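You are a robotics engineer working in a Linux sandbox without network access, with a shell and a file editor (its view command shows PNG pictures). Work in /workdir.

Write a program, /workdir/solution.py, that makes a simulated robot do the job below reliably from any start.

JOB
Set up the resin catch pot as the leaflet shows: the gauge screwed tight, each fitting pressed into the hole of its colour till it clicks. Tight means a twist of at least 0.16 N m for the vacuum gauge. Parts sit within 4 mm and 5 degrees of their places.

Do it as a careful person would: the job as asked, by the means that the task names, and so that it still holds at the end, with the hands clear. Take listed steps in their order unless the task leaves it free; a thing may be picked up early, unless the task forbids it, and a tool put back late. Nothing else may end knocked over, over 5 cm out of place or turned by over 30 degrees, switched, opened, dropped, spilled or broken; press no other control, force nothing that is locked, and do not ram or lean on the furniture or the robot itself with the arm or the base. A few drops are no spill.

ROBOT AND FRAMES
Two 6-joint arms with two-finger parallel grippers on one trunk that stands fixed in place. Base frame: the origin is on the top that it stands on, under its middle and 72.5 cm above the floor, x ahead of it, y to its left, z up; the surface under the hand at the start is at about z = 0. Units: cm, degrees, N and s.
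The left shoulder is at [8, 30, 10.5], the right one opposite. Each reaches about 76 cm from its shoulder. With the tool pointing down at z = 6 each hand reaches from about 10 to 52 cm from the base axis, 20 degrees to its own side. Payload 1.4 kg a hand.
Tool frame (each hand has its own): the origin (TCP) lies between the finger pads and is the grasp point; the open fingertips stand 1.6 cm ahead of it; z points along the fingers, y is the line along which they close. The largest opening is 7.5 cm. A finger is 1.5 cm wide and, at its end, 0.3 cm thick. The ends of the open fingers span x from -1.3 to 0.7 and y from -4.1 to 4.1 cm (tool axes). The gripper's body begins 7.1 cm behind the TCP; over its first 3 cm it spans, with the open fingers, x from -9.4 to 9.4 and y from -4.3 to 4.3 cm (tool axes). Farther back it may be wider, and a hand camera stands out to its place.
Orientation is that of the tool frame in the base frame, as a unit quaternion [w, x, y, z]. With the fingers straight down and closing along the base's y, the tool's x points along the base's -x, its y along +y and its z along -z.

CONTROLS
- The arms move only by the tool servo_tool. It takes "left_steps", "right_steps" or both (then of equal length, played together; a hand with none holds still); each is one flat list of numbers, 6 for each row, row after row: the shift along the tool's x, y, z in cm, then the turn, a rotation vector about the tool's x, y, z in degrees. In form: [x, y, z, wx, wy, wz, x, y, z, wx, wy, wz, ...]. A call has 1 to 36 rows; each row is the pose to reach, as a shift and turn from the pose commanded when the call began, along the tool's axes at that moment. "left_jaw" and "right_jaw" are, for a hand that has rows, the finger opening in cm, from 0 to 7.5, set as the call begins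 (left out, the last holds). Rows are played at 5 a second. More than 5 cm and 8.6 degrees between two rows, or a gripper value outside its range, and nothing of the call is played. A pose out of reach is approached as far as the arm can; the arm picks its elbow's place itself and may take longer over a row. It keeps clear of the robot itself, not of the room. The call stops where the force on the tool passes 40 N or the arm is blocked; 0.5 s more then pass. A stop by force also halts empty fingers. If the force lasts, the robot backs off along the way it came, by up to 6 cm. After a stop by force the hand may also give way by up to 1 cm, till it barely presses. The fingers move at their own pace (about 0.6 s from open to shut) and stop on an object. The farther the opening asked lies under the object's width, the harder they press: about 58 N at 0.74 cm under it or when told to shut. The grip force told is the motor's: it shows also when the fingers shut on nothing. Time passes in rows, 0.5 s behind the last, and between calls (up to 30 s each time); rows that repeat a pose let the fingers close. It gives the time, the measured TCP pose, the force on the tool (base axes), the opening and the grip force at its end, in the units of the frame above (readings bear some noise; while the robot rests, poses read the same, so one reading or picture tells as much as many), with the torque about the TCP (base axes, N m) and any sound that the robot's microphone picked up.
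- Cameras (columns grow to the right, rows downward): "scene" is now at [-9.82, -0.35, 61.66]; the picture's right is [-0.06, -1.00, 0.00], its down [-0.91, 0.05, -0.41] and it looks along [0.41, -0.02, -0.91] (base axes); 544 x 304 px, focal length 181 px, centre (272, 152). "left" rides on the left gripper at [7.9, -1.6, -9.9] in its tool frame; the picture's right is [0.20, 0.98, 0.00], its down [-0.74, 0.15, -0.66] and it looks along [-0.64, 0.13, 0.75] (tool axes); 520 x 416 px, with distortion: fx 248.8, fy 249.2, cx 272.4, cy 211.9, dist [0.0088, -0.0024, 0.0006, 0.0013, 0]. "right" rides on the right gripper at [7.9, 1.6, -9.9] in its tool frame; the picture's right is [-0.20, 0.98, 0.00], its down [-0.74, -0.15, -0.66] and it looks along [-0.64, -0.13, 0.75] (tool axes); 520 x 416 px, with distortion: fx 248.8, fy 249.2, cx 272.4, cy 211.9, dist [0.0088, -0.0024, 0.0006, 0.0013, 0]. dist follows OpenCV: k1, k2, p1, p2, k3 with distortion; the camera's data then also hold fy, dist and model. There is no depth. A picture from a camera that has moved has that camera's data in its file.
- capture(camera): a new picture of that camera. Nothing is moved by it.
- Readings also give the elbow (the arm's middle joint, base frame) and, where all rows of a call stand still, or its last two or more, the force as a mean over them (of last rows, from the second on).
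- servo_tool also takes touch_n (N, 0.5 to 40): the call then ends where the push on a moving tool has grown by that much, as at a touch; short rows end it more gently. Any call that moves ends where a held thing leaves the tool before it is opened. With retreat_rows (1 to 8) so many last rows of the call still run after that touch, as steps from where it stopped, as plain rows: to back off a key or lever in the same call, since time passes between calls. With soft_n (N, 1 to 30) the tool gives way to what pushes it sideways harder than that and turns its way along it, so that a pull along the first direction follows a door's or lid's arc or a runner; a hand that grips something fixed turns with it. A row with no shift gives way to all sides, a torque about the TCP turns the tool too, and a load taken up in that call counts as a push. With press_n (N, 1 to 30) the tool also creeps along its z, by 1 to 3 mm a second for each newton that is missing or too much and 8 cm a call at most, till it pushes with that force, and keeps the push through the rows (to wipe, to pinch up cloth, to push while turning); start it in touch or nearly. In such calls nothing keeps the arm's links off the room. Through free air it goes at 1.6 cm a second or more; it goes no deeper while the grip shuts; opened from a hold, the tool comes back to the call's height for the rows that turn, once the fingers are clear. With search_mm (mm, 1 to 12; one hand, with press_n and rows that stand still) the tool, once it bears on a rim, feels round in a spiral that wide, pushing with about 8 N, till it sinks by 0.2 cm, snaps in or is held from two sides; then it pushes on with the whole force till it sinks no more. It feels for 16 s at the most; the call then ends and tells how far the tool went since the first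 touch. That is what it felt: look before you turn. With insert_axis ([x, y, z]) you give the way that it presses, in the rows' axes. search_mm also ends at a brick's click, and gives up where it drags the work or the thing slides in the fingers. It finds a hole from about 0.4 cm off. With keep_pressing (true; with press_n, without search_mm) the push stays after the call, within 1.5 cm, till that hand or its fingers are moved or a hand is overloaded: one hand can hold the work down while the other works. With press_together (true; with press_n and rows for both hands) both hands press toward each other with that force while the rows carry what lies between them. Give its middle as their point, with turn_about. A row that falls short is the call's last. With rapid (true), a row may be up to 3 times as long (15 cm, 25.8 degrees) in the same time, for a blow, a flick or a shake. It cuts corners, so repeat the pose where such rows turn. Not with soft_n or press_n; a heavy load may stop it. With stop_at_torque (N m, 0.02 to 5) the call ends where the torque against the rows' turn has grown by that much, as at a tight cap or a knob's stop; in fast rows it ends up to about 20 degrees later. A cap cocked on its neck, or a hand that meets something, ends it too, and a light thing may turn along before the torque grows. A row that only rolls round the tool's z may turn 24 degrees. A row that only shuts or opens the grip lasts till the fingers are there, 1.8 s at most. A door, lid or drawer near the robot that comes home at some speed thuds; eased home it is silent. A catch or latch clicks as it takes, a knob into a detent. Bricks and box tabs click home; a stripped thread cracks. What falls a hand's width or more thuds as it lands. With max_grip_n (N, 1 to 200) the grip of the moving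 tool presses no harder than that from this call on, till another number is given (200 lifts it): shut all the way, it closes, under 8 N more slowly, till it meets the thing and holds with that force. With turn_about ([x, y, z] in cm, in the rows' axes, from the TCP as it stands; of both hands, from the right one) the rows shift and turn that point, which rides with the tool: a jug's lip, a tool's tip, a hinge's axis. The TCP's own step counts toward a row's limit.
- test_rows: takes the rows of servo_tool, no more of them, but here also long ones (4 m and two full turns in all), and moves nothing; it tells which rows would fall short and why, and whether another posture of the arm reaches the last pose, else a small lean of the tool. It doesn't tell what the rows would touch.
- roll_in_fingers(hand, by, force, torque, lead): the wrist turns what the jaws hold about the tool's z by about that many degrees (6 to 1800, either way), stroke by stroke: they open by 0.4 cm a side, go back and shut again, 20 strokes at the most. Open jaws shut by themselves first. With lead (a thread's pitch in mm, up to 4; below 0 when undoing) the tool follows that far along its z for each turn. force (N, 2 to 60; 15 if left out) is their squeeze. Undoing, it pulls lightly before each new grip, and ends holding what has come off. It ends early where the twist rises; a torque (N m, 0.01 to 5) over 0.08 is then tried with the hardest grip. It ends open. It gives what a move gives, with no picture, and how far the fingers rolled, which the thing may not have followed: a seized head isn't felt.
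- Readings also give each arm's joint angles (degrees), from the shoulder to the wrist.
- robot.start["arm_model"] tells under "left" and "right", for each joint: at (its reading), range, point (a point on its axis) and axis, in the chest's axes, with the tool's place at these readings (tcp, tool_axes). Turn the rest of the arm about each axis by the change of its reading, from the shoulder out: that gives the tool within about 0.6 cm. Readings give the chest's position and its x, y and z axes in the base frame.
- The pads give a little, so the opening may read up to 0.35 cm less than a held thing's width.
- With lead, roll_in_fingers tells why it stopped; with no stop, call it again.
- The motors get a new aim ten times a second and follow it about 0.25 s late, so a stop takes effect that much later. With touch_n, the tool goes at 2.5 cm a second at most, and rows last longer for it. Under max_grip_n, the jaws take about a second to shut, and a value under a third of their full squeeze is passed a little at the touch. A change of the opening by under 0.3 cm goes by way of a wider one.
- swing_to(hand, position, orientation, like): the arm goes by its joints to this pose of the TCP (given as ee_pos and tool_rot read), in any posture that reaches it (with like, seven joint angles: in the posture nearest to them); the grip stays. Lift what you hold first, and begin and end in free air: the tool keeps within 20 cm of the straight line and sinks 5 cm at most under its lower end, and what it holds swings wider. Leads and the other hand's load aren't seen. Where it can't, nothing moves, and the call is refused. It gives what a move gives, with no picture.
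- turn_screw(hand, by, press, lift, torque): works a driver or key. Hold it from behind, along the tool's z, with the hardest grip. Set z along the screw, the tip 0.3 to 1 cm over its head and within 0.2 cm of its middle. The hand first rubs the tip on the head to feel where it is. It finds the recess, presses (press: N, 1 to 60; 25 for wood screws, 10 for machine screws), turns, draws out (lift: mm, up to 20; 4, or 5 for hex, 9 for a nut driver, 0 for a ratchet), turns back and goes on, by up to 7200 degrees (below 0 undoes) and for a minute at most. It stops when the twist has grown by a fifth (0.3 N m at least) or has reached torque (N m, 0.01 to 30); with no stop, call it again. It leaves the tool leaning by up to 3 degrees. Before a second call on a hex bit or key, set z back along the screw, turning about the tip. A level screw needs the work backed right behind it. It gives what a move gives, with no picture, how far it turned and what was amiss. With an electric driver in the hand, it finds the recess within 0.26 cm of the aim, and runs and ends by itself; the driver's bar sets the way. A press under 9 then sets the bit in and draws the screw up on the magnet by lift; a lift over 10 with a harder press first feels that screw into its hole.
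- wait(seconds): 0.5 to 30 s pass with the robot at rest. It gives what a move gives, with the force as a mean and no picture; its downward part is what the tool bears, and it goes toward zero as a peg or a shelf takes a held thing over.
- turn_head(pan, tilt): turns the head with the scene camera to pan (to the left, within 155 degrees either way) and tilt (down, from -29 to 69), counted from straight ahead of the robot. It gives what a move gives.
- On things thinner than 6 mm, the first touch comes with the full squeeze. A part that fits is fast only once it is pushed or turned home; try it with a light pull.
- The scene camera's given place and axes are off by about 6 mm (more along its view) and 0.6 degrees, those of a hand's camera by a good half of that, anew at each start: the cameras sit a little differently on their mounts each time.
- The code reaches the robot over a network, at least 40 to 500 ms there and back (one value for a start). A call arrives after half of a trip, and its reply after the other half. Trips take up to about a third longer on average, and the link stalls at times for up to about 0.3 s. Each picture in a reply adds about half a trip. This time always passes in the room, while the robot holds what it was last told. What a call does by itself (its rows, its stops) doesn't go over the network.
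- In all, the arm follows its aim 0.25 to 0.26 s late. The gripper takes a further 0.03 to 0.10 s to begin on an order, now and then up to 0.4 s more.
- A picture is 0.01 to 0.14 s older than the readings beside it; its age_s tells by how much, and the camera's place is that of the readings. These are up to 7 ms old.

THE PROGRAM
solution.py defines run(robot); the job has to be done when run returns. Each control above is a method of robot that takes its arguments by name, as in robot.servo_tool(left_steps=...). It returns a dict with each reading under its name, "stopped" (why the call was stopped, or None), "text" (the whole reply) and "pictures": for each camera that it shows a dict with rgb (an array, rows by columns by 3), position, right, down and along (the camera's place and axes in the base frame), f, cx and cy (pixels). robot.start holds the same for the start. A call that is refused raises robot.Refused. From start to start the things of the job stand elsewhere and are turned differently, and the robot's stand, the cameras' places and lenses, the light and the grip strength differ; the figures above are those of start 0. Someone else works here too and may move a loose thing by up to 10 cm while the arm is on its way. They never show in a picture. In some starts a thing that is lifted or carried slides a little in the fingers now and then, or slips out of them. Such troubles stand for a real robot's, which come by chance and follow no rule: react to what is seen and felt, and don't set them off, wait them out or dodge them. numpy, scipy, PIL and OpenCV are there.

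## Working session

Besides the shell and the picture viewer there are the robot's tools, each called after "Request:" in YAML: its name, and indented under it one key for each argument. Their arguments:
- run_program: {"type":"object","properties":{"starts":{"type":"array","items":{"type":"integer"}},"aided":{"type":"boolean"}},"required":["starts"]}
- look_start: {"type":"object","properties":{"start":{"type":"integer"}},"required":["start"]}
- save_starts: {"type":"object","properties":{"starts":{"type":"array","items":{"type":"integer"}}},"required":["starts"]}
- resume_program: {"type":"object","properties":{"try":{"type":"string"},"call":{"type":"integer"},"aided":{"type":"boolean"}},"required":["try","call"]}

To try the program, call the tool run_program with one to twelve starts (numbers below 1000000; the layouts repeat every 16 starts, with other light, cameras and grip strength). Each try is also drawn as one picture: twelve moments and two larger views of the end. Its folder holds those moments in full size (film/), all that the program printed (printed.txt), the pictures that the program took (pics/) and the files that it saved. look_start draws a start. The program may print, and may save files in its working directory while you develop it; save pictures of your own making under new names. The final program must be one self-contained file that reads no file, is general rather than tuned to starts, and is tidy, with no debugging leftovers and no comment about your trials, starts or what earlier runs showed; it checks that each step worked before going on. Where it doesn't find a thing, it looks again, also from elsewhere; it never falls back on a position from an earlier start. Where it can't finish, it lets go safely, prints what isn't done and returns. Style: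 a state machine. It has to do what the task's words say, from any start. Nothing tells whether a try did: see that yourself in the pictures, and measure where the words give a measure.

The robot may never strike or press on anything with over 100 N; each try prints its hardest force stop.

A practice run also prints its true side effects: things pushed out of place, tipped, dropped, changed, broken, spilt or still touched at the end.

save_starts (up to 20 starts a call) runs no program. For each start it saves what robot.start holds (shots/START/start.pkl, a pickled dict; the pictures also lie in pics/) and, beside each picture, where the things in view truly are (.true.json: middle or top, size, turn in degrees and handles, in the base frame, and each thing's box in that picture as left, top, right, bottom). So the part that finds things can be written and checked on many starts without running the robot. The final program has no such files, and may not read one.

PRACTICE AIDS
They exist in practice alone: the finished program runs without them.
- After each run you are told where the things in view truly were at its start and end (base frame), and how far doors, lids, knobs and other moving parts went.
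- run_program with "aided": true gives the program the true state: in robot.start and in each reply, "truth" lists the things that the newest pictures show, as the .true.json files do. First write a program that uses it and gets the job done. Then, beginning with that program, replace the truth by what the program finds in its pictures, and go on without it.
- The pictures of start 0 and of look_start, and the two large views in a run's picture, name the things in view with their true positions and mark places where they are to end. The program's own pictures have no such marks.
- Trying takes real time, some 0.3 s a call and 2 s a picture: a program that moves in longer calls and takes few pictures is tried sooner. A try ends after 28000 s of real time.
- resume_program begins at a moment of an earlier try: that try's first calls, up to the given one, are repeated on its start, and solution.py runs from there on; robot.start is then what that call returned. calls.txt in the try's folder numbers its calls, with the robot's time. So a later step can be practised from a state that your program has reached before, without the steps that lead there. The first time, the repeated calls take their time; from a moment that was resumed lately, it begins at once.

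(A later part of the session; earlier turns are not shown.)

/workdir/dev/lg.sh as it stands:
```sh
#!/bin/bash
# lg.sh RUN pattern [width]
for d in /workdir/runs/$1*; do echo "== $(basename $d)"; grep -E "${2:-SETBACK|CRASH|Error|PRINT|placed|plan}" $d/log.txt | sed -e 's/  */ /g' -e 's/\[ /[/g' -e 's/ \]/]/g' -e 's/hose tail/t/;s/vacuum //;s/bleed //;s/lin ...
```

Request:
run_program:
  starts: [120,121,122,123,124,125,126,127]
  aided: true

```text
start 120: the program ran to its end; ended at 719 s after 400 calls; force stops 0; side effects: none; picture: runs/024_start120/film.png
truly, at the start (base frame, cm): catch pot middle [26.0, 16.3, 4.3], turned 96.0 degrees; liner cup middle [28.8, 29.3, 3.3], turned 174.0 degrees; rim seal middle [24.8, -8.0, 0.7], turned -90.0 degrees; pot lid middle [41.0, -5.6, 1.7], turned -91.0 degrees; vacuum gauge middle [37.8, -21.3, 2.4], turned 101.0 degrees; hose tail middle [50.1, -30.5, 2.3], turned 166.0 degrees; hose tail middle [9.1, 9.5, 2.3], turned -91.0 degrees; bleed valve middle [55.1, -25.7, 1.8], turned 126.0 degrees; fittings block middle [24.9, -24.0, 0.9], turned -89.0 degrees; balsa core block middle [31.8, -49.5, 1.0], turned -93.0 degrees; leaflet middle [59.5, 8.0, 13.3], turned -90.0 degrees; foam core block middle [20.8, -49.5, 1.0], turned -85.0 degrees; cover nut middle [22.8, 55.0, 1.2], turned -90.0 degrees; balsa core block middle [31.8, -59.0, 1.0], turned -87.0 degrees; light cover middle [36.8, 61.0, 1.0], turned -90.0 degrees; cover nut middle [24.8, 61.0, 1.2], turned -90.0 degrees
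truly, at the end (base frame, cm): catch pot middle [26.0, 16.3, 4.3], turned 95.0 degrees; liner cup middle [25.8, 16.3, 4.2], turned 138.0 degrees; rim seal middle [26.0, 16.4, 8.3], turned -52.0 degrees; pot lid middle [26.0, 16.6, 10.0], turned 94.0 degrees; vacuum gauge middle [26.0, 16.6, 13.0], turned 149.0 degrees; hose tail middle [27.1, 12.0, 11.2], turned -101.0 degrees; hose tail middle [26.5, 21.4, 11.2], turned -72.0 degrees; bleed valve middle [21.2, 16.3, 10.7], turned 144.0 degrees; foam core block middle [20.8, -49.5, 1.0], turned -85.0 degrees; balsa core block middle [31.8, -49.5, 1.0], turned -93.0 degrees; foam core block middle [20.8, -59.0, 1.0], turned -95.0 degrees; balsa core block middle [31.8, -59.0, 1.0], turned -87.0 degrees; plywood hard point middle [9.8, -59.0, 1.0], turned -86.0 degrees; light cover middle [36.8, 61.0, 1.0], turned -90.0 degrees; fittings block middle [24.9, -24.0, 0.9], turned -89.0 degrees

start 121: the program ran to its end; ended at 744 s after 361 calls; force stops 0; side effects: none; picture: runs/024_start121/film.png
truly, at the start (base frame, cm): catch pot middle [32.8, 17.3, 4.3], turned -127.0 degrees; liner cup middle [24.1, 34.8, 3.3], turned -157.0 degrees; rim seal middle [22.3, -3.5, 0.7], turned -95.0 degrees; pot lid middle [41.3, -3.0, 1.7], turned -90.0 degrees; vacuum gauge middle [50.8, -13.7, 1.7], turned -31.0 degrees; hose tail middle [9.5, -11.4, 2.3], turned -19.0 degrees; hose tail middle [38.3, -29.4, 2.3], turned -135.0 degrees; bleed valve middle [16.4, 11.2, 1.8], turned 124.0 degrees; fittings block middle [34.6, -18.5, 0.9], turned -93.0 degrees; balsa core block middle [31.8, -44.5, 1.0], turned -93.0 degrees; leaflet middle [59.8, 15.0, 13.3], turned -91.0 degrees; foam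 core block middle [20.8, -54.0, 1.0], turned -95.0 degrees; plywood hard point middle [9.8, -44.5, 1.0], turned -94.0 degrees; cover nut middle [22.8, 60.0, 1.2], turned -90.0 degrees; light cover middle [36.8, 66.0, 1.0], turned -90.0 degrees; plywood hard point middle [9.8, -54.0, 1.0], turned -86.0 degrees
truly, at the end (base frame, cm): catch pot middle [32.8, 17.3, 4.3], turned -127.0 degrees; liner cup middle [32.8, 17.3, 4.2], turned 122.0 degrees; rim seal middle [32.8, 17.2, 8.3], turned -55.0 degrees; pot lid middle [32.7, 17.3, 10.0], turned -128.0 degrees; vacuum gauge middle [32.7, 17.3, 13.0], turned -77.0 degrees; hose tail middle [35.0, 21.5, 11.2], turned 63.0 degrees; hose tail middle [29.2, 14.0, 11.2], turned -83.0 degrees; bleed valve middle [36.5, 14.3, 10.7], turned -124.0 degrees; foam core block middle [20.8, -44.5, 1.0], turned -85.0 degrees; balsa core block middle [31.8, -54.0, 1.0], turned -87.0 degrees; balsa core block middle [31.8, -44.5, 1.0], turned -93.0 degrees; light cover middle [36.8, 66.0, 1.0], turned -90.0 degrees; fittings block middle [34.6, -18.5, 0.9], turned -93.0 degrees; leaflet middle [51.7, -79.0, 13.3], turned -90.0 degrees

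start 122: the program ran to its end; ended at 1713 s after 811 calls; force stops 0; side effects: none; picture: runs/024_start122/film.png
truly, at the start (base frame, cm): catch pot middle [30.7, 13.2, 4.3], turned -125.0 degrees; liner cup middle [47.0, 19.5, 3.3], turned -14.0 degrees; rim seal middle [28.0, -6.8, 0.7], turned -90.0 degrees; pot lid middle [46.3, -8.0, 1.7], turned -90.0 degrees; vacuum gauge middle [61.3, -22.6, 2.4], turned 84.0 degrees; hose tail middle [25.8, -30.3, 2.3], turned -42.0 degrees; hose tail middle [13.9, -7.6, 2.3], turned -142.0 degrees; bleed valve middle [25.2, -20.2, 1.8], turned 23.0 degrees; fittings block middle [41.7, -27.4, 0.9], turned -68.0 degrees; balsa core block middle [36.8, -49.5, 1.0], turned -93.0 degrees; cover nut middle [27.8, 55.0, 1.2], turned -90.0 degrees; leaflet middle [64.5, 8.0, 13.3], turned -90.0 degrees; balsa core block middle [36.8, -59.0, 1.0], turned -87.0 degrees; light cover middle [41.8, 61.0, 1.0], turned -90.0 degrees; plywood hard point middle [14.8, -49.5, 1.0], turned -94.0 degrees; cover nut middle [29.8, 61.0, 1.2], turned -90.0 degrees
truly, at the end (base frame, cm): catch pot middle [30.7, 13.2, 4.3], turned -125.0 degrees; liner cup middle [30.7, 13.1, 4.2], turned -32.0 degrees; rim seal middle [30.8, 13.2, 8.3], turned -65.0 degrees; pot lid middle [30.8, 13.2, 10.0], turned -131.0 degrees; vacuum gauge middle [30.8, 13.2, 13.0], turned -39.0 degrees; hose tail middle [33.3, 17.3, 11.2], turned 150.0 degrees; hose tail middle [27.1, 10.1, 11.2], turned -165.0 degrees; bleed valve middle [34.4, 10.0, 10.7], turned 59.0 degrees; cover nut middle [27.8, 55.0, 1.2], turned -90.0 degrees; foam core block middle [25.8, -49.5, 1.0], turned -85.0 degrees; foam core block middle [25.8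, -59.0, 1.0], turned -95.0 degrees; cover nut middle [29.8, 61.0, 1.2], turned -90.0 degrees; plywood hard point middle [14.8, -59.0, 1.0], turned -86.0 degrees; balsa core block middle [36.8, -49.5, 1.0], turned -93.0 degrees; balsa core block middle [36.8, -59.0, 1.0], turned -87.0 degrees; light cover middle [41.8, 61.0, 1.0], turned -90.0 degrees

start 123: the program ran to its end; ended at 778 s after 415 calls; force stops 0; side effects: none; picture: runs/024_start123/film.png
truly, at the start (base frame, cm): catch pot middle [30.3, 19.0, 4.3], turned -108.0 degrees; liner cup middle [8.0, 13.4, 3.3], turned -143.0 degrees; rim seal middle [17.5, -6.6, 0.7], turned 12.0 degrees; pot lid middle [36.3, -8.0, 1.7], turned -90.0 degrees; vacuum gauge middle [54.1, -20.6, 2.4], turned 46.0 degrees; hose tail middle [18.2, -32.5, 2.3], turned 19.0 degrees; hose tail middle [18.1, 11.7, 2.3], turned -92.0 degrees; bleed valve middle [45.0, -23.9, 1.8], turned 125.0 degrees; fittings block middle [26.8, -22.5, 0.9], turned -90.0 degrees; leaflet middle [55.1, 8.1, 13.3], turned -90.0 degrees; foam core block middle [15.8, -49.5, 1.0], turned -85.0 degrees; balsa core block middle [26.8, -59.0, 1.0], turned -87.0 degrees; light cover middle [31.8, 61.0, 1.0], turned -90.0 degrees; cover nut middle [17.8, 55.0, 1.2], turned -90.0 degrees; cover nut middle [19.8, 61.0, 1.2], turned -90.0 degrees; foam core block middle [15.8, -59.0, 1.0], turned -95.0 degrees
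truly, at the end (base frame, cm): catch pot middle [30.9, 25.2, 4.3], turned -108.0 degrees; liner cup middle [30.9, 25.2, 4.2], turned -122.0 degrees; rim seal middle [31.0, 25.1, 8.3], turned 67.0 degrees; pot lid middle [31.0, 25.0, 10.0], turned -110.0 degrees; vacuum gauge middle [31.0, 25.0, 13.0], turned 97.0 degrees; hose tail middle [31.8, 29.7, 11.2], turned 120.0 degrees; hose tail middle [28.6, 20.8, 11.2], turned -157.0 degrees; bleed valve middle [35.6, 23.3, 10.7], turned -155.0 degrees; balsa core block middle [26.8, -49.5, 1.0], turned -93.0 degrees; cover nut middle [17.8, 55.0, 1.2], turned -90.0 degrees; balsa core block middle [26.8, -59.0, 1.0], turned -87.0 degrees; cover nut middle [19.8, 61.0, 1.2], turned -90.0 degrees; foam core block middle [15.8, -59.0, 1.0], turned -95.0 degrees; light cover middle [31.8, 61.0, 1.0], turned -90.0 degrees; cover nut middle [17.8, 67.0, 1.2], turned -90.0 degrees; plywood hard point middle [4.8, -49.5, 1.0], turned -94.0 degrees

start 124: the program ran to its end; ended at 856 s after 456 calls; force stops 0; side effects: none; picture: runs/024_start124/film.png
truly, at the start (base frame, cm): catch pot middle [38.1, 24.3, 4.3], turned 93.0 degrees; liner cup middle [21.0, 18.0, 3.3], turned -70.0 degrees; rim seal middle [22.6, -2.8, 0.7], turned -98.0 degrees; pot lid middle [46.3, -8.0, 1.7], turned -90.0 degrees; vacuum gauge middle [29.2, -31.6, 2.4], turned 152.0 degrees; hose tail middle [54.4, -29.3, 2.3], turned -91.0 degrees; hose tail middle [39.0, 7.4, 2.3], turned 2.0 degrees; bleed valve middle [35.2, -13.5, 1.8], turned 81.0 degrees; fittings block middle [36.8, -22.5, 0.9], turned -90.0 degrees; balsa core block middle [36.8, -49.5, 1.0], turned -93.0 degrees; foam core block middle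 [25.8, -49.5, 1.0], turned -85.0 degrees; cover nut middle [27.8, 55.0, 1.2], turned -90.0 degrees; balsa core block middle [36.8, -59.0, 1.0], turned -87.0 degrees; leaflet middle [64.5, 8.0, 13.3], turned -90.0 degrees; light cover middle [41.8, 61.0, 1.0], turned -90.0 degrees; plywood hard point middle [14.8, -49.5, 1.0], turned -94.0 degrees
truly, at the end (base frame, cm): catch pot middle [38.1, 24.3, 4.3], turned 93.0 degrees; liner cup middle [38.3, 24.2, 4.2], turned -82.0 degrees; rim seal middle [38.2, 24.3, 8.3], turned -47.0 degrees; pot lid middle [38.2, 24.4, 10.0], turned 91.0 degrees; vacuum gauge middle [38.2, 24.4, 13.0], turned -59.0 degrees; hose tail middle [39.1, 19.7, 11.2], turned -20.0 degrees; hose tail middle [38.9, 29.2, 11.2], turned 17.0 degrees; bleed valve middle [33.4, 24.3, 10.7], turned 72.0 degrees; foam core block middle [25.8, -49.5, 1.0], turned -85.0 degrees; cover nut middle [27.8, 55.0, 1.2], turned -90.0 degrees; foam core block middle [25.8, -59.0, 1.0], turned -95.0 degrees; balsa core block middle [36.8, -49.5, 1.0], turned -93.0 degrees; plywood hard point middle [14.8, -59.0, 1.0], turned -86.0 degrees; balsa core block middle [36.8, -59.0, 1.0], turned -87.0 degrees; light cover middle [41.8, 61.0, 1.0], turned -90.0 degrees; fittings block middle [36.8, -22.5, 0.9], turned -90.0 degrees

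start 125: the program ran to its end; ended at 830 s after 470 calls; force stops 0; side effects: none; picture: runs/024_start125/film.png
truly, at the start (base frame, cm): catch pot middle [36.8, 22.6, 4.3], turned 18.0 degrees; liner cup middle [18.2, 14.1, 3.3], turned -119.0 degrees; rim seal middle [18.6, -8.5, 0.7], turned -104.0 degrees; pot lid middle [38.6, -1.4, 1.7], turned -87.0 degrees; vacuum gauge middle [56.1, -13.5, 1.6], turned 26.0 degrees; hose tail middle [43.2, -31.2, 2.3], turned 140.0 degrees; hose tail middle [32.0, -22.1, 2.3], turned -159.0 degrees; bleed valve middle [37.6, -26.2, 1.8], turned -136.0 degrees; fittings block middle [42.7, -14.7, 0.9], turned -88.0 degrees; balsa core block middle [31.8, -44.5, 1.0], turned -93.0 degrees; leaflet middle [58.7, 12.9, 13.3], turned -91.0 degrees; foam core block middle [20.8, -54.0, 1.0], turned -95.0 degrees; plywood hard point middle [9.8, -44.5, 1.0], turned -94.0 degrees; cover nut middle [22.8, 60.0, 1.2], turned -90.0 degrees; light cover middle [36.8, 66.0, 1.0], turned -90.0 degrees; plywood hard point middle [9.8, -54.0, 1.0], turned -86.0 degrees
truly, at the end (base frame, cm): catch pot middle [36.8, 22.6, 4.3], turned 18.0 degrees; liner cup middle [36.9, 22.6, 4.2], turned -131.0 degrees; rim seal middle [36.9, 22.6, 8.3], turned -42.0 degrees; pot lid middle [37.0, 22.5, 10.0], turned 18.0 degrees; vacuum gauge middle [37.0, 22.5, 13.0], turned -38.0 degrees; hose tail middle [32.7, 20.2, 11.2], turned -68.0 degrees; hose tail middle [41.7, 23.2, 11.2], turned -172.0 degrees; bleed valve middle [35.5, 27.1, 10.7], turned -87.0 degrees; foam core block middle [20.8, -44.5, 1.0], turned -85.0 degrees; cover nut middle [22.8, 60.0, 1.2], turned -90.0 degrees; balsa core block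 middle [31.8, -54.0, 1.0], turned -87.0 degrees; balsa core block middle [31.8, -44.5, 1.0], turned -93.0 degrees; cover nut middle [24.8, 66.0, 1.2], turned -90.0 degrees; cover nut middle [22.8, 72.0, 1.2], turned -90.0 degrees; light cover middle [36.8, 66.0, 1.0], turned -90.0 degrees; leaflet middle [51.7, -79.0, 13.3], turned -90.0 degrees

start 126: the program ran to its end; ended at 790 s after 400 calls; force stops 0; side effects: none; picture: runs/024_start126/film.png
truly, at the start (base frame, cm): catch pot middle [28.0, 13.6, 4.3], turned -7.0 degrees; liner cup middle [45.3, 30.2, 3.3], turned -136.0 degrees; rim seal middle [23.4, -6.0, 0.7], turned -14.0 degrees; pot lid middle [44.0, -5.2, 1.7], turned -96.0 degrees; vacuum gauge middle [26.6, -26.6, 2.4], turned 75.0 degrees; hose tail middle [38.1, -35.5, 1.0], turned 166.0 degrees; hose tail middle [25.4, -18.3, 2.3], turned 172.0 degrees; bleed valve middle [42.8, -19.0, 1.8], turned -92.0 degrees; fittings block middle [39.3, -27.7, 0.9], turned -102.0 degrees; balsa core block middle [36.8, -49.5, 1.0], turned -93.0 degrees; foam core block middle [25.8, -49.5, 1.0], turned -85.0 degrees; cover nut middle [27.8, 55.0, 1.2], turned -90.0 degrees; balsa core block middle [36.8, -59.0, 1.0], turned -87.0 degrees; leaflet middle [64.4, 6.2, 13.3], turned -90.0 degrees; light cover middle [41.8, 61.0, 1.0], turned -90.0 degrees; plywood hard point middle [14.8, -49.5, 1.0], turned -94.0 degrees
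truly, at the end (base frame, cm): catch pot middle [28.1, 13.6, 4.3], turned -7.0 degrees; liner cup middle [28.0, 13.4, 4.2], turned -171.0 degrees; rim seal middle [28.2, 13.5, 8.3], turned 11.0 degrees; pot lid middle [28.3, 13.7, 10.0], turned -7.0 degrees; vacuum gauge middle [28.3, 13.7, 13.0], turned 173.0 degrees; hose tail middle [23.5, 13.4, 11.2], turned 112.0 degrees; hose tail middle [32.9, 12.3, 11.2], turned 135.0 degrees; bleed valve middle [28.9, 18.4, 10.8], turned -114.0 degrees; foam core block middle [25.8, -49.5, 1.0], turned -85.0 degrees; cover nut middle [27.8, 55.0, 1.2], turned -90.0 degrees; foam core block middle [25.8, -59.0, 1.0], turned -95.0 degrees; balsa core block middle [36.8, -49.5, 1.0], turned -93.0 degrees; plywood hard point middle [14.8, -59.0, 1.0], turned -86.0 degrees; balsa core block middle [36.8, -59.0, 1.0], turned -87.0 degrees; light cover middle [41.8, 61.0, 1.0], turned -90.0 degrees; fittings block middle [39.3, -27.7, 0.9], turned -102.0 degrees

start 127: the program ran to its end; ended at 925 s after 484 calls; force stops 0; side effects: none; picture: runs/024_start127/film.png
truly, at the start (base frame, cm): catch pot middle [26.8, 26.6, 4.3], turned -30.0 degrees; liner cup middle [26.5, 10.7, 3.3], turned -99.0 degrees; rim seal middle [29.8, -18.0, 0.7], turned -90.0 degrees; pot lid middle [46.2, -19.6, 1.7], turned -90.0 degrees; vacuum gauge middle [23.3, -36.1, 2.4], turned -165.0 degrees; hose tail middle [58.6, -38.7, 2.3], turned -93.0 degrees; hose tail middle [23.8, -6.7, 2.3], turned -95.0 degrees; bleed valve middle [39.8, -45.9, 1.8], turned 20.0 degrees; fittings block middle [35.2, -33.1, 0.9], turned -90.0 degrees; cover nut middle [27.8, 45.0, 1.2], turned -90.0 degrees; light cover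 middle [41.8, 51.0, 1.0], turned -90.0 degrees; cover nut middle [27.8, 57.0, 1.2], turned -90.0 degrees; foam core block middle [25.8, -59.5, 1.0], turned -85.0 degrees; leaflet middle [64.5, -2.0, 13.3], turned -90.0 degrees; plywood hard point middle [14.8, -59.5, 1.0], turned -94.0 degrees; balsa core block middle [36.8, -69.0, 1.0], turned -87.0 degrees
truly, at the end (base frame, cm): catch pot middle [26.8, 26.6, 4.3], turned -30.0 degrees; liner cup middle [26.9, 26.7, 4.2], turned -35.0 degrees; rim seal middle [26.8, 26.7, 8.3], turned 14.0 degrees; pot lid middle [26.8, 26.8, 10.0], turned -31.0 degrees; vacuum gauge middle [26.8, 26.8, 13.0], turned -58.0 degrees; hose tail middle [22.3, 28.5, 11.2], turned -3.0 degrees; hose tail middle [30.5, 23.7, 11.2], turned -52.0 degrees; bleed valve middle [29.3, 30.9, 10.7], turned -90.0 degrees; cover nut middle [27.8, 45.0, 1.2], turned -90.0 degrees; cover nut middle [29.8, 51.0, 1.2], turned -90.0 degrees; cover nut middle [27.8, 57.0, 1.2], turned -90.0 degrees; foam core block middle [25.8, -59.5, 1.0], turned -85.0 degrees; plywood hard point middle [14.8, -59.5, 1.0], turned -94.0 degrees; balsa core block middle [36.8, -59.5, 1.0], turned -93.0 degrees; light cover middle [41.8, 51.0, 1.0], turned -90.0 degrees; foam core block middle [25.8, -69.0, 1.0], turned -95.0 degrees
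```

```bash
cd /workdir && ls runs | tail -12 && wc -l src/*.py
```

```text
022_start118
022_start119
023_start116
023_start119
024_start120
024_start121
024_start122
024_start123
024_start124
024_start125
024_start126
024_start127
   135 src/00_head.py
   104 src/10_kin.py
   226 src/20_arm.py
   273 src/30_view.py
   244 src/40_shapes.py
   143 src/50_find.py
   191 src/55_bench.py
   264 src/60_plan.py
   291 src/65_skills.py
   263 src/70_job.py
  2134 total
```

```bash
cd /workdir && dev/lg.sh 024 'SETBACK|CRASH|PRINT|skew|label|heard: [^s]' 200 | head -120; grep -c "heard: snap" runs/024_*/log.txt
```

```text
== 024_start120
[52 90s] label 96.0 1.67 13 true 96.0
[55 120s] SETBACK the cup is not where it was
[113 206s] STATE read_label lid
[115 211s] label 90.0 0.0 1 true 95.42
[117 213s] label 90.0 0.0 2 true 95.42
[120 224s] label 90.0 0.0 3 true 95.42
[122 228s] label 65.0 0.19 4 true 95.42
[124 231s] label 97.0 0.41 5 true 95.42
[126 235s] label 95.0 0.86 6 true 95.42
[320 591s] skew 1.66 0.33 1087.0 | TRUE [0. 0.3 -0.01] tilt 0 yaw -1 sup 94
== 024_start121
[52 104s] label -127.0 1.72 13 true -127.0
[98 208s] STATE read_label lid
[100 212s] label -128.0 0.99 1 true -127.47
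[282 600s] skew 0.7 0.33 1087.0 | TRUE [-0.1 0. -0.01] tilt 0 yaw -1 sup -127
== 024_start122
[52 107s] label -124.0 1.82 16 true -125.0
[103 222s] STATE read_label lid
[105 227s] label -124.0 0.98 1 true -123.51
[107 231s] SETBACK the lid is not where it was
[163 340s] SETBACK the seal is not where it was
[181 377s] label -126.0 0.97 4 true -123.51
[206 430s] SETBACK the seal is not where it was
[224 468s] label -121.0 0.22 5 true -123.51
[232 483s] STATE read_label lid
[235 496s] label -148.0 0.01 3 true -123.51
[237 499s] label -165.0 0.0 3 true -123.51
[240 512s] label 46.0 0.0 4 true -123.51
[242 516s] label -7.0 0.52 5 true -123.51
[244 520s] label 11.0 0.02 4 true -123.51
[246 524s] label 50.0 0.73 5 true -123.51
[258 555s] SETBACK the seal is not where it was
[276 594s] label -130.0 0.18 7 true -123.51
[499 1076s] skew 3.88 0.31 1090.0 | TRUE [0.1 0. -0.01] tilt 0 yaw -10 sup -123
[514 1105s] skew -0.16 0.32 1095.0 | TRUE [0.1 -0.1 -0.01] tilt 0 yaw -6 sup -123
[637 1328s] SETBACK the red t does not click
[648 1348s] SETBACK the fingers have missed the red t
[653 1361s] SETBACK the red t is not where it was
[719 1503s] SETBACK the red t is not where it was
== 024_start123
[58 135s] label -109.0 1.26 3 true -108.13
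[292 573s] skew 0.68 0.32 1087.0 | TRUE [0.1 -0.3 -0.01] tilt 0 yaw -2 sup -108
== 024_start124
[52 96s] label 93.0 0.7 12 true 93.0
[103 199s] STATE read_label lid
[105 203s] label 23.0 0.14 1 true 91.92
[107 207s] label 52.0 0.22 2 true 91.92
[109 213s] label 52.0 0.22 3 true 91.92
[111 216s] label 52.0 0.22 4 true 91.92
[114 228s] label 91.0 0.8 5 true 91.92
[306 599s] skew 0.69 0.3 1089.5 | TRUE [0. 0.1 -0.01] tilt 0 yaw -1 sup 91
== 024_start125
[52 88s] label 16.0 1.53 12 true 18.0
[102 187s] STATE read_label lid
[104 192s] label 90.0 0.0 1 true 16.87
[106 194s] label 90.0 0.0 2 true 16.87
[108 197s] label 90.0 0.0 3 true 16.87
[111 207s] label 21.0 0.21 4 true 16.87
[113 211s] label 18.0 0.9 5 true 16.87
[345 640s] skew 0.39 0.36 1087.5 | TRUE [0.1 -0.1 -0.01] tilt 0 yaw 1 sup 16
== 024_start126
[52 102s] label -7.0 1.78 13 true -7.0
[124 245s] STATE read_label lid
[126 250s] label -6.0 0.67 1 true -7.27
[276 564s] skew 0.94 0.36 1085.0 | TRUE [0.2 0.1 -0.01] tilt 0 yaw 0 sup -7
== 024_start127
[52 97s] label -30.0 1.66 12 true -30.0
[102 203s] STATE read_label lid
[104 206s] label 90.0 0.0 1 true -29.81
[106 210s] label 90.0 0.0 2 true -29.81
[108 213s] label 90.0 0.0 3 true -29.81
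[111 225s] label -30.0 1.68 4 true -29.81
[192 362s] SETBACK the gauge is not where it was
[361 714s] skew 0.46 0.3 1084.0 | TRUE [0.1 0.2 -0.01] tilt 0 yaw -1 sup -29
runs/024_start120/log.txt:3
runs/024_start121/log.txt:3
runs/024_start122/log.txt:3
runs/024_start123/log.txt:3
runs/024_start124/log.txt:3
runs/024_start125/log.txt:3
runs/024_start126/log.txt:3
runs/024_start127/log.txt:3
```

```bash
cd /workdir && cat src/70_job.py
```

```text
# ---------------------------------------------------------------- the job

STEPS = [CUP, SEAL, LID, GAUGE, VALVE, BLUE_TAIL, RED_TAIL]
TRIES = 8
RAISED = np.array([0.0, -5, 3, -23, 0, 0])
SURVEY = np.array([[-35, -37, 42, -37, 35, -57], [-25, 11, -7, -11, 21, -72], [53, -22, 25, -9, -17, -85],
                   [51, -4, 21, -8, 21, -58], [51, 32, -53, -11, -18, -72], [84, -9, 24, -54, -22, -6],
                   [102, -31, 36, -20, -44, 23], [45, 34, -47, -18, 27, 80], [38, 36, -37, -24, 24, 92],
                   [-20, 15, -7, -6, 9, 83], [-9, -37, 22, -27, -13, 57]], float)


class Job:
    """The state machine: each state is a method that gives the next one."""

    def __init__(self, robot):
        self.robot, self.bench = robot, Bench()
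        self.arms = [Arm(robot, side, self.bench) for side in SIDE]
        self.done, self.missing = set(), []
        self.tries, self.failed = Counter(), {name: [] for name in STEPS}
        self.step = self.transfer = self.trouble = self.head = None

    def run(self):
        state = self.survey
        while state:
            log("STATE", state.__name__, self.step)  #DBG
            try:
                state = state()
            except (Setback, self.robot.Refused) as trouble:
                log("SETBACK", trouble)  #DBG
                self.trouble, state = trouble, self.recover

    def park(self, but=None):
        """Takes the arms out of the way."""
        for arm in self.arms:
            if arm is not but and not arm.parked:
                arm.travel(PARKED * arm.mirror)

    def overview(self):
        view = View(self.robot.capture(camera="scene")["pictures"]["scene"], self.bench)
        view.pose = self.head or view.pose
        return view

    def look_from(self, arm, q):
        self.park(but=arm)
        arm.travel(q, WIDE)
        return arm.look()

    def survey(self):
        """Looks over the table with both hands, calibrates arms and cameras, and finds the things."""
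        bench, views = self.bench, []
        self.robot.turn_head(pan=0, tilt=55)
        for arm in self.arms:
            arm.sweep(RAISED, jaw=0.3)
            arm.fix_aim()
        for arm in self.arms:
            for q in SURVEY * arm.mirror:
                arm.sweep(q)
                views.append(arm.look())
            arm.sweep(PARKED * arm.mirror)
        views.append(self.overview())
        bench.chart_room(views, Calibration(views, self.arms).solve())
        self.head = views[-1].pose
        self.missing = [name for name in MARKS if not bench.find(name, views)]
        bench.chart_clutter(views)
        surveyed(self)  #DBG
        return self.choose

    def choose(self):
        """Checks that all is where it was, and takes up the first step that isn't done."""
        given_up = {name for name in HOLES if self.tries[name] >= TRIES}
        self.step, self.transfer = next((name for name in STEPS if name not in self.done | given_up), None), None
        if self.step is None or self.tries[self.step] >= TRIES:
            return self.finish
        self.missing += self.bench.moved(self.overview())
        if self.missing:
            return self.search
        if self.step == LID and not self.bench.label_seen and self.tries[LID] < TRIES / 2:
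            return self.read_label
        return self.screw if self.step == GAUGE and GAUGE in self.bench.placed else self.pick

    def search(self):
        """Looks closely for a thing: where the head seems to see it, where it was, and at last all over the mat."""
        bench = self.bench
        self.missing = [POT if name in bench.placed else name for name in self.missing]
        name = self.missing[0]
        looks, least = (2, FOUND) if self.tries[name] < TRIES / 2 else (4, (SEEN + FOUND) / 2)
        self.park()
        views, visited, skip = [self.overview()], [], bench.along_with(name)
        last = [bench.things[name].p * [1, 1, 0]] if name in bench.things else []
        spots = [lead for lead in bench.leads(name, views) if not last or norm((lead - last[0])[:2]) < 16][:1] + last
        further = [np.array([x, y, 0.0]) for x in (22, 44) for y in np.linspace(*bench.mat_ends, 9)[1::2]]
        while spots or further:
            spot = (spots or further).pop(0)
            if all(norm(spot - before) > 5 for before in visited):
                visited.append(spot)
                views += [self.look_from(*way) for way in itertools.islice(vantages(bench, spot, skip), looks)]
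                if bench.find(name, views, spot, least):
                    self.missing = [other for other in self.missing if other != name]
                    return self.choose
                spots += bench.leads(name, views)[:2]
        return self.do_without

    def do_without(self):
        """Gives a thing up once it has twice been searched for in vain."""
        name = self.missing[0]
        self.tries[name] += TRIES / 2
        if self.tries[name] >= TRIES:
            print(f"The {name} cannot be found.")
            self.missing = [other for other in self.missing if other != name]
            if name == POT:
                return self.finish
            self.bench.things.pop(name, None)
        return self.choose

    def read_label(self):
        """Looks round the pot for its label, with which the lid is lined up."""
        bench = self.bench
        for way in way_round(bench, bench.things[POT].at(SHAPES[POT].middle)):
            if not bench.label_seen:
                bench.read_label([self.look_from(*way)])
        return self.pick

    def pick(self):
        name, bench = self.step, self.bench
        self.transfer = plan_transfer(bench, name, self.failed[name])
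        arm = self.transfer.arm
        arm.clicked = False
        self.park(but=arm)
        take(arm, name, self.transfer.grasp)
        arm.lift(3.0 + bench.sunk(name))
        check_load(arm)
        return self.place if self.transfer.final else self.relay

    def relay(self):
        """Puts the thing down where it can be taken in a better way."""
        arm, goal = self.transfer.arm, self.transfer.goal
        set_down(arm, goal)
        self.tries[self.step] += 0.5
        if goal.R[2, 2] > 0.9:
            self.bench.put(self.step, goal)
            sight(self.bench, self.step, [arm.look()])
        else:
            self.missing.append(self.step)
        return self.choose

    def place(self):
        insert(self.transfer.arm)
        return self.press if self.step in HOLES else self.release

    def press(self):
        """Presses a fitting home. One that doesn't click is left to right itself, to be drawn out and put in anew."""
        name, bench, arm = self.step, self.bench, self.transfer.arm
        press_in(arm)
        let_go(arm)
        bench.put(name, bench.home(name).shifted(0.2 * UP))
        if not arm.clicked:
            raise Setback(f"the {name} does not click")
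        self.note_placed()
        arm.lift(5.0)
        sight(bench, LID, [arm.look()])
        return self.choose

    def release(self):
        """Lets go of a part and looks whether it sits."""
        name, bench, arm = self.step, self.bench, self.transfer.arm
        let_go(arm)
        bench.put(name, bench.home(name))
        arm.lift(5.0)
        view = arm.look()
        if name == GAUGE:
            sight(bench, LID, [view])
            bench.put(name, bench.home(name))
        sight(bench, name, [view], 0.8, firmness((0.05, 0.05, 0.4), (0.3, 0.3, 10 if name == LID else 0.01)))
        log("placed", name, bench.things[name].p - bench.home(name).p, angle_between(bench.things[name].R[:, 2], UP), relative(name, bench))  #DBG
        if not bench.sits(name):
            raise Setback(f"the {name} does not sit in its place")
        self.note_placed()
        return self.choose

    def note_placed(self):
        name, bench = self.step, self.bench
        if name in HOLES:
            bench.put(name, bench.home(name))
        bench.placed.add(name)
        if name != GAUGE:
            self.done.add(name)

    def screw(self):
        """Screws the gauge down till it is tight, and turns the lid back if it has gone along."""
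        bench = self.bench
        wrench = Wrench(bench)
        self.park(but=wrench.arm)
        wrench.come_down()
        for more in (True, True, False):
            wrench.tighten()
            sunk, askew = wrench.look()
            log("skew", askew, sunk, bench.screwed, relative(LID, bench))  #DBG
            if bench.screwed < THREAD_TURN / 2 and sunk < THREAD_DEPTH / 2:
                wrench.undo()
                raise Setback("the gauge jams before it is down")
            if abs(askew) < 2.0 or not more:
                break
            wrench.turn_lid(askew)
        wrench.arm.lift(5.0)
        self.done.add(GAUGE)
        return self.choose

    def recover(self):
        """Frees the hands after a setback, so that the step can be tried again."""
        self.tries[self.step] += 1
        if self.step in HOLES and self.transfer and self.transfer.arm.clicked:
            self.note_placed()
        if isinstance(self.trouble, Lost):
            self.missing.insert(0, self.trouble.name)
        elif self.transfer:
            self.failed[self.step].append(self.transfer)
        elif self.step:
            self.missing.append(self.step)
        for arm in self.arms:
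            self.free(arm)
        if self.head:
            return self.choose
        return self.survey if self.tries[None] < 3 else self.finish

    def free(self, arm):
        """Leaves what a hand holds in its place or where it came from, and takes the hand up into free air."""
        def anyway():
            return suppress(Setback, self.robot.Refused)

        bench = self.bench
        if arm.load or not arm.parked:
            with anyway():
                if arm.load and arm.load.name in bench.placed:
                    let_go(arm)
                arm.relax()
            with anyway():
                arm.lift(5.0 + (bench.sunk(arm.load.name) if arm.load else 0.0))
        with anyway():
            if not arm.aim_known:
                arm.fix_aim()
        if arm.load:
            self.missing.append(arm.load.name)
            for seat in seats_back(bench, arm.load.name, self.transfer.origin):
                with anyway():
                    if arm.load:
                        set_down(arm, seat)
        with anyway():
            if arm.load:
                lower(arm)

    def finish(self):
        """Takes the hands clear and tells what isn't done."""
        for arm in self.arms:
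            with suppress(Setback, self.robot.Refused):
                if not arm.parked:
                    arm.travel(PARKED * arm.mirror)
        for name in STEPS:
            if name not in self.done:
                print(f"Not done: the {name}.")


def run(robot):
    Job(robot).run()
```

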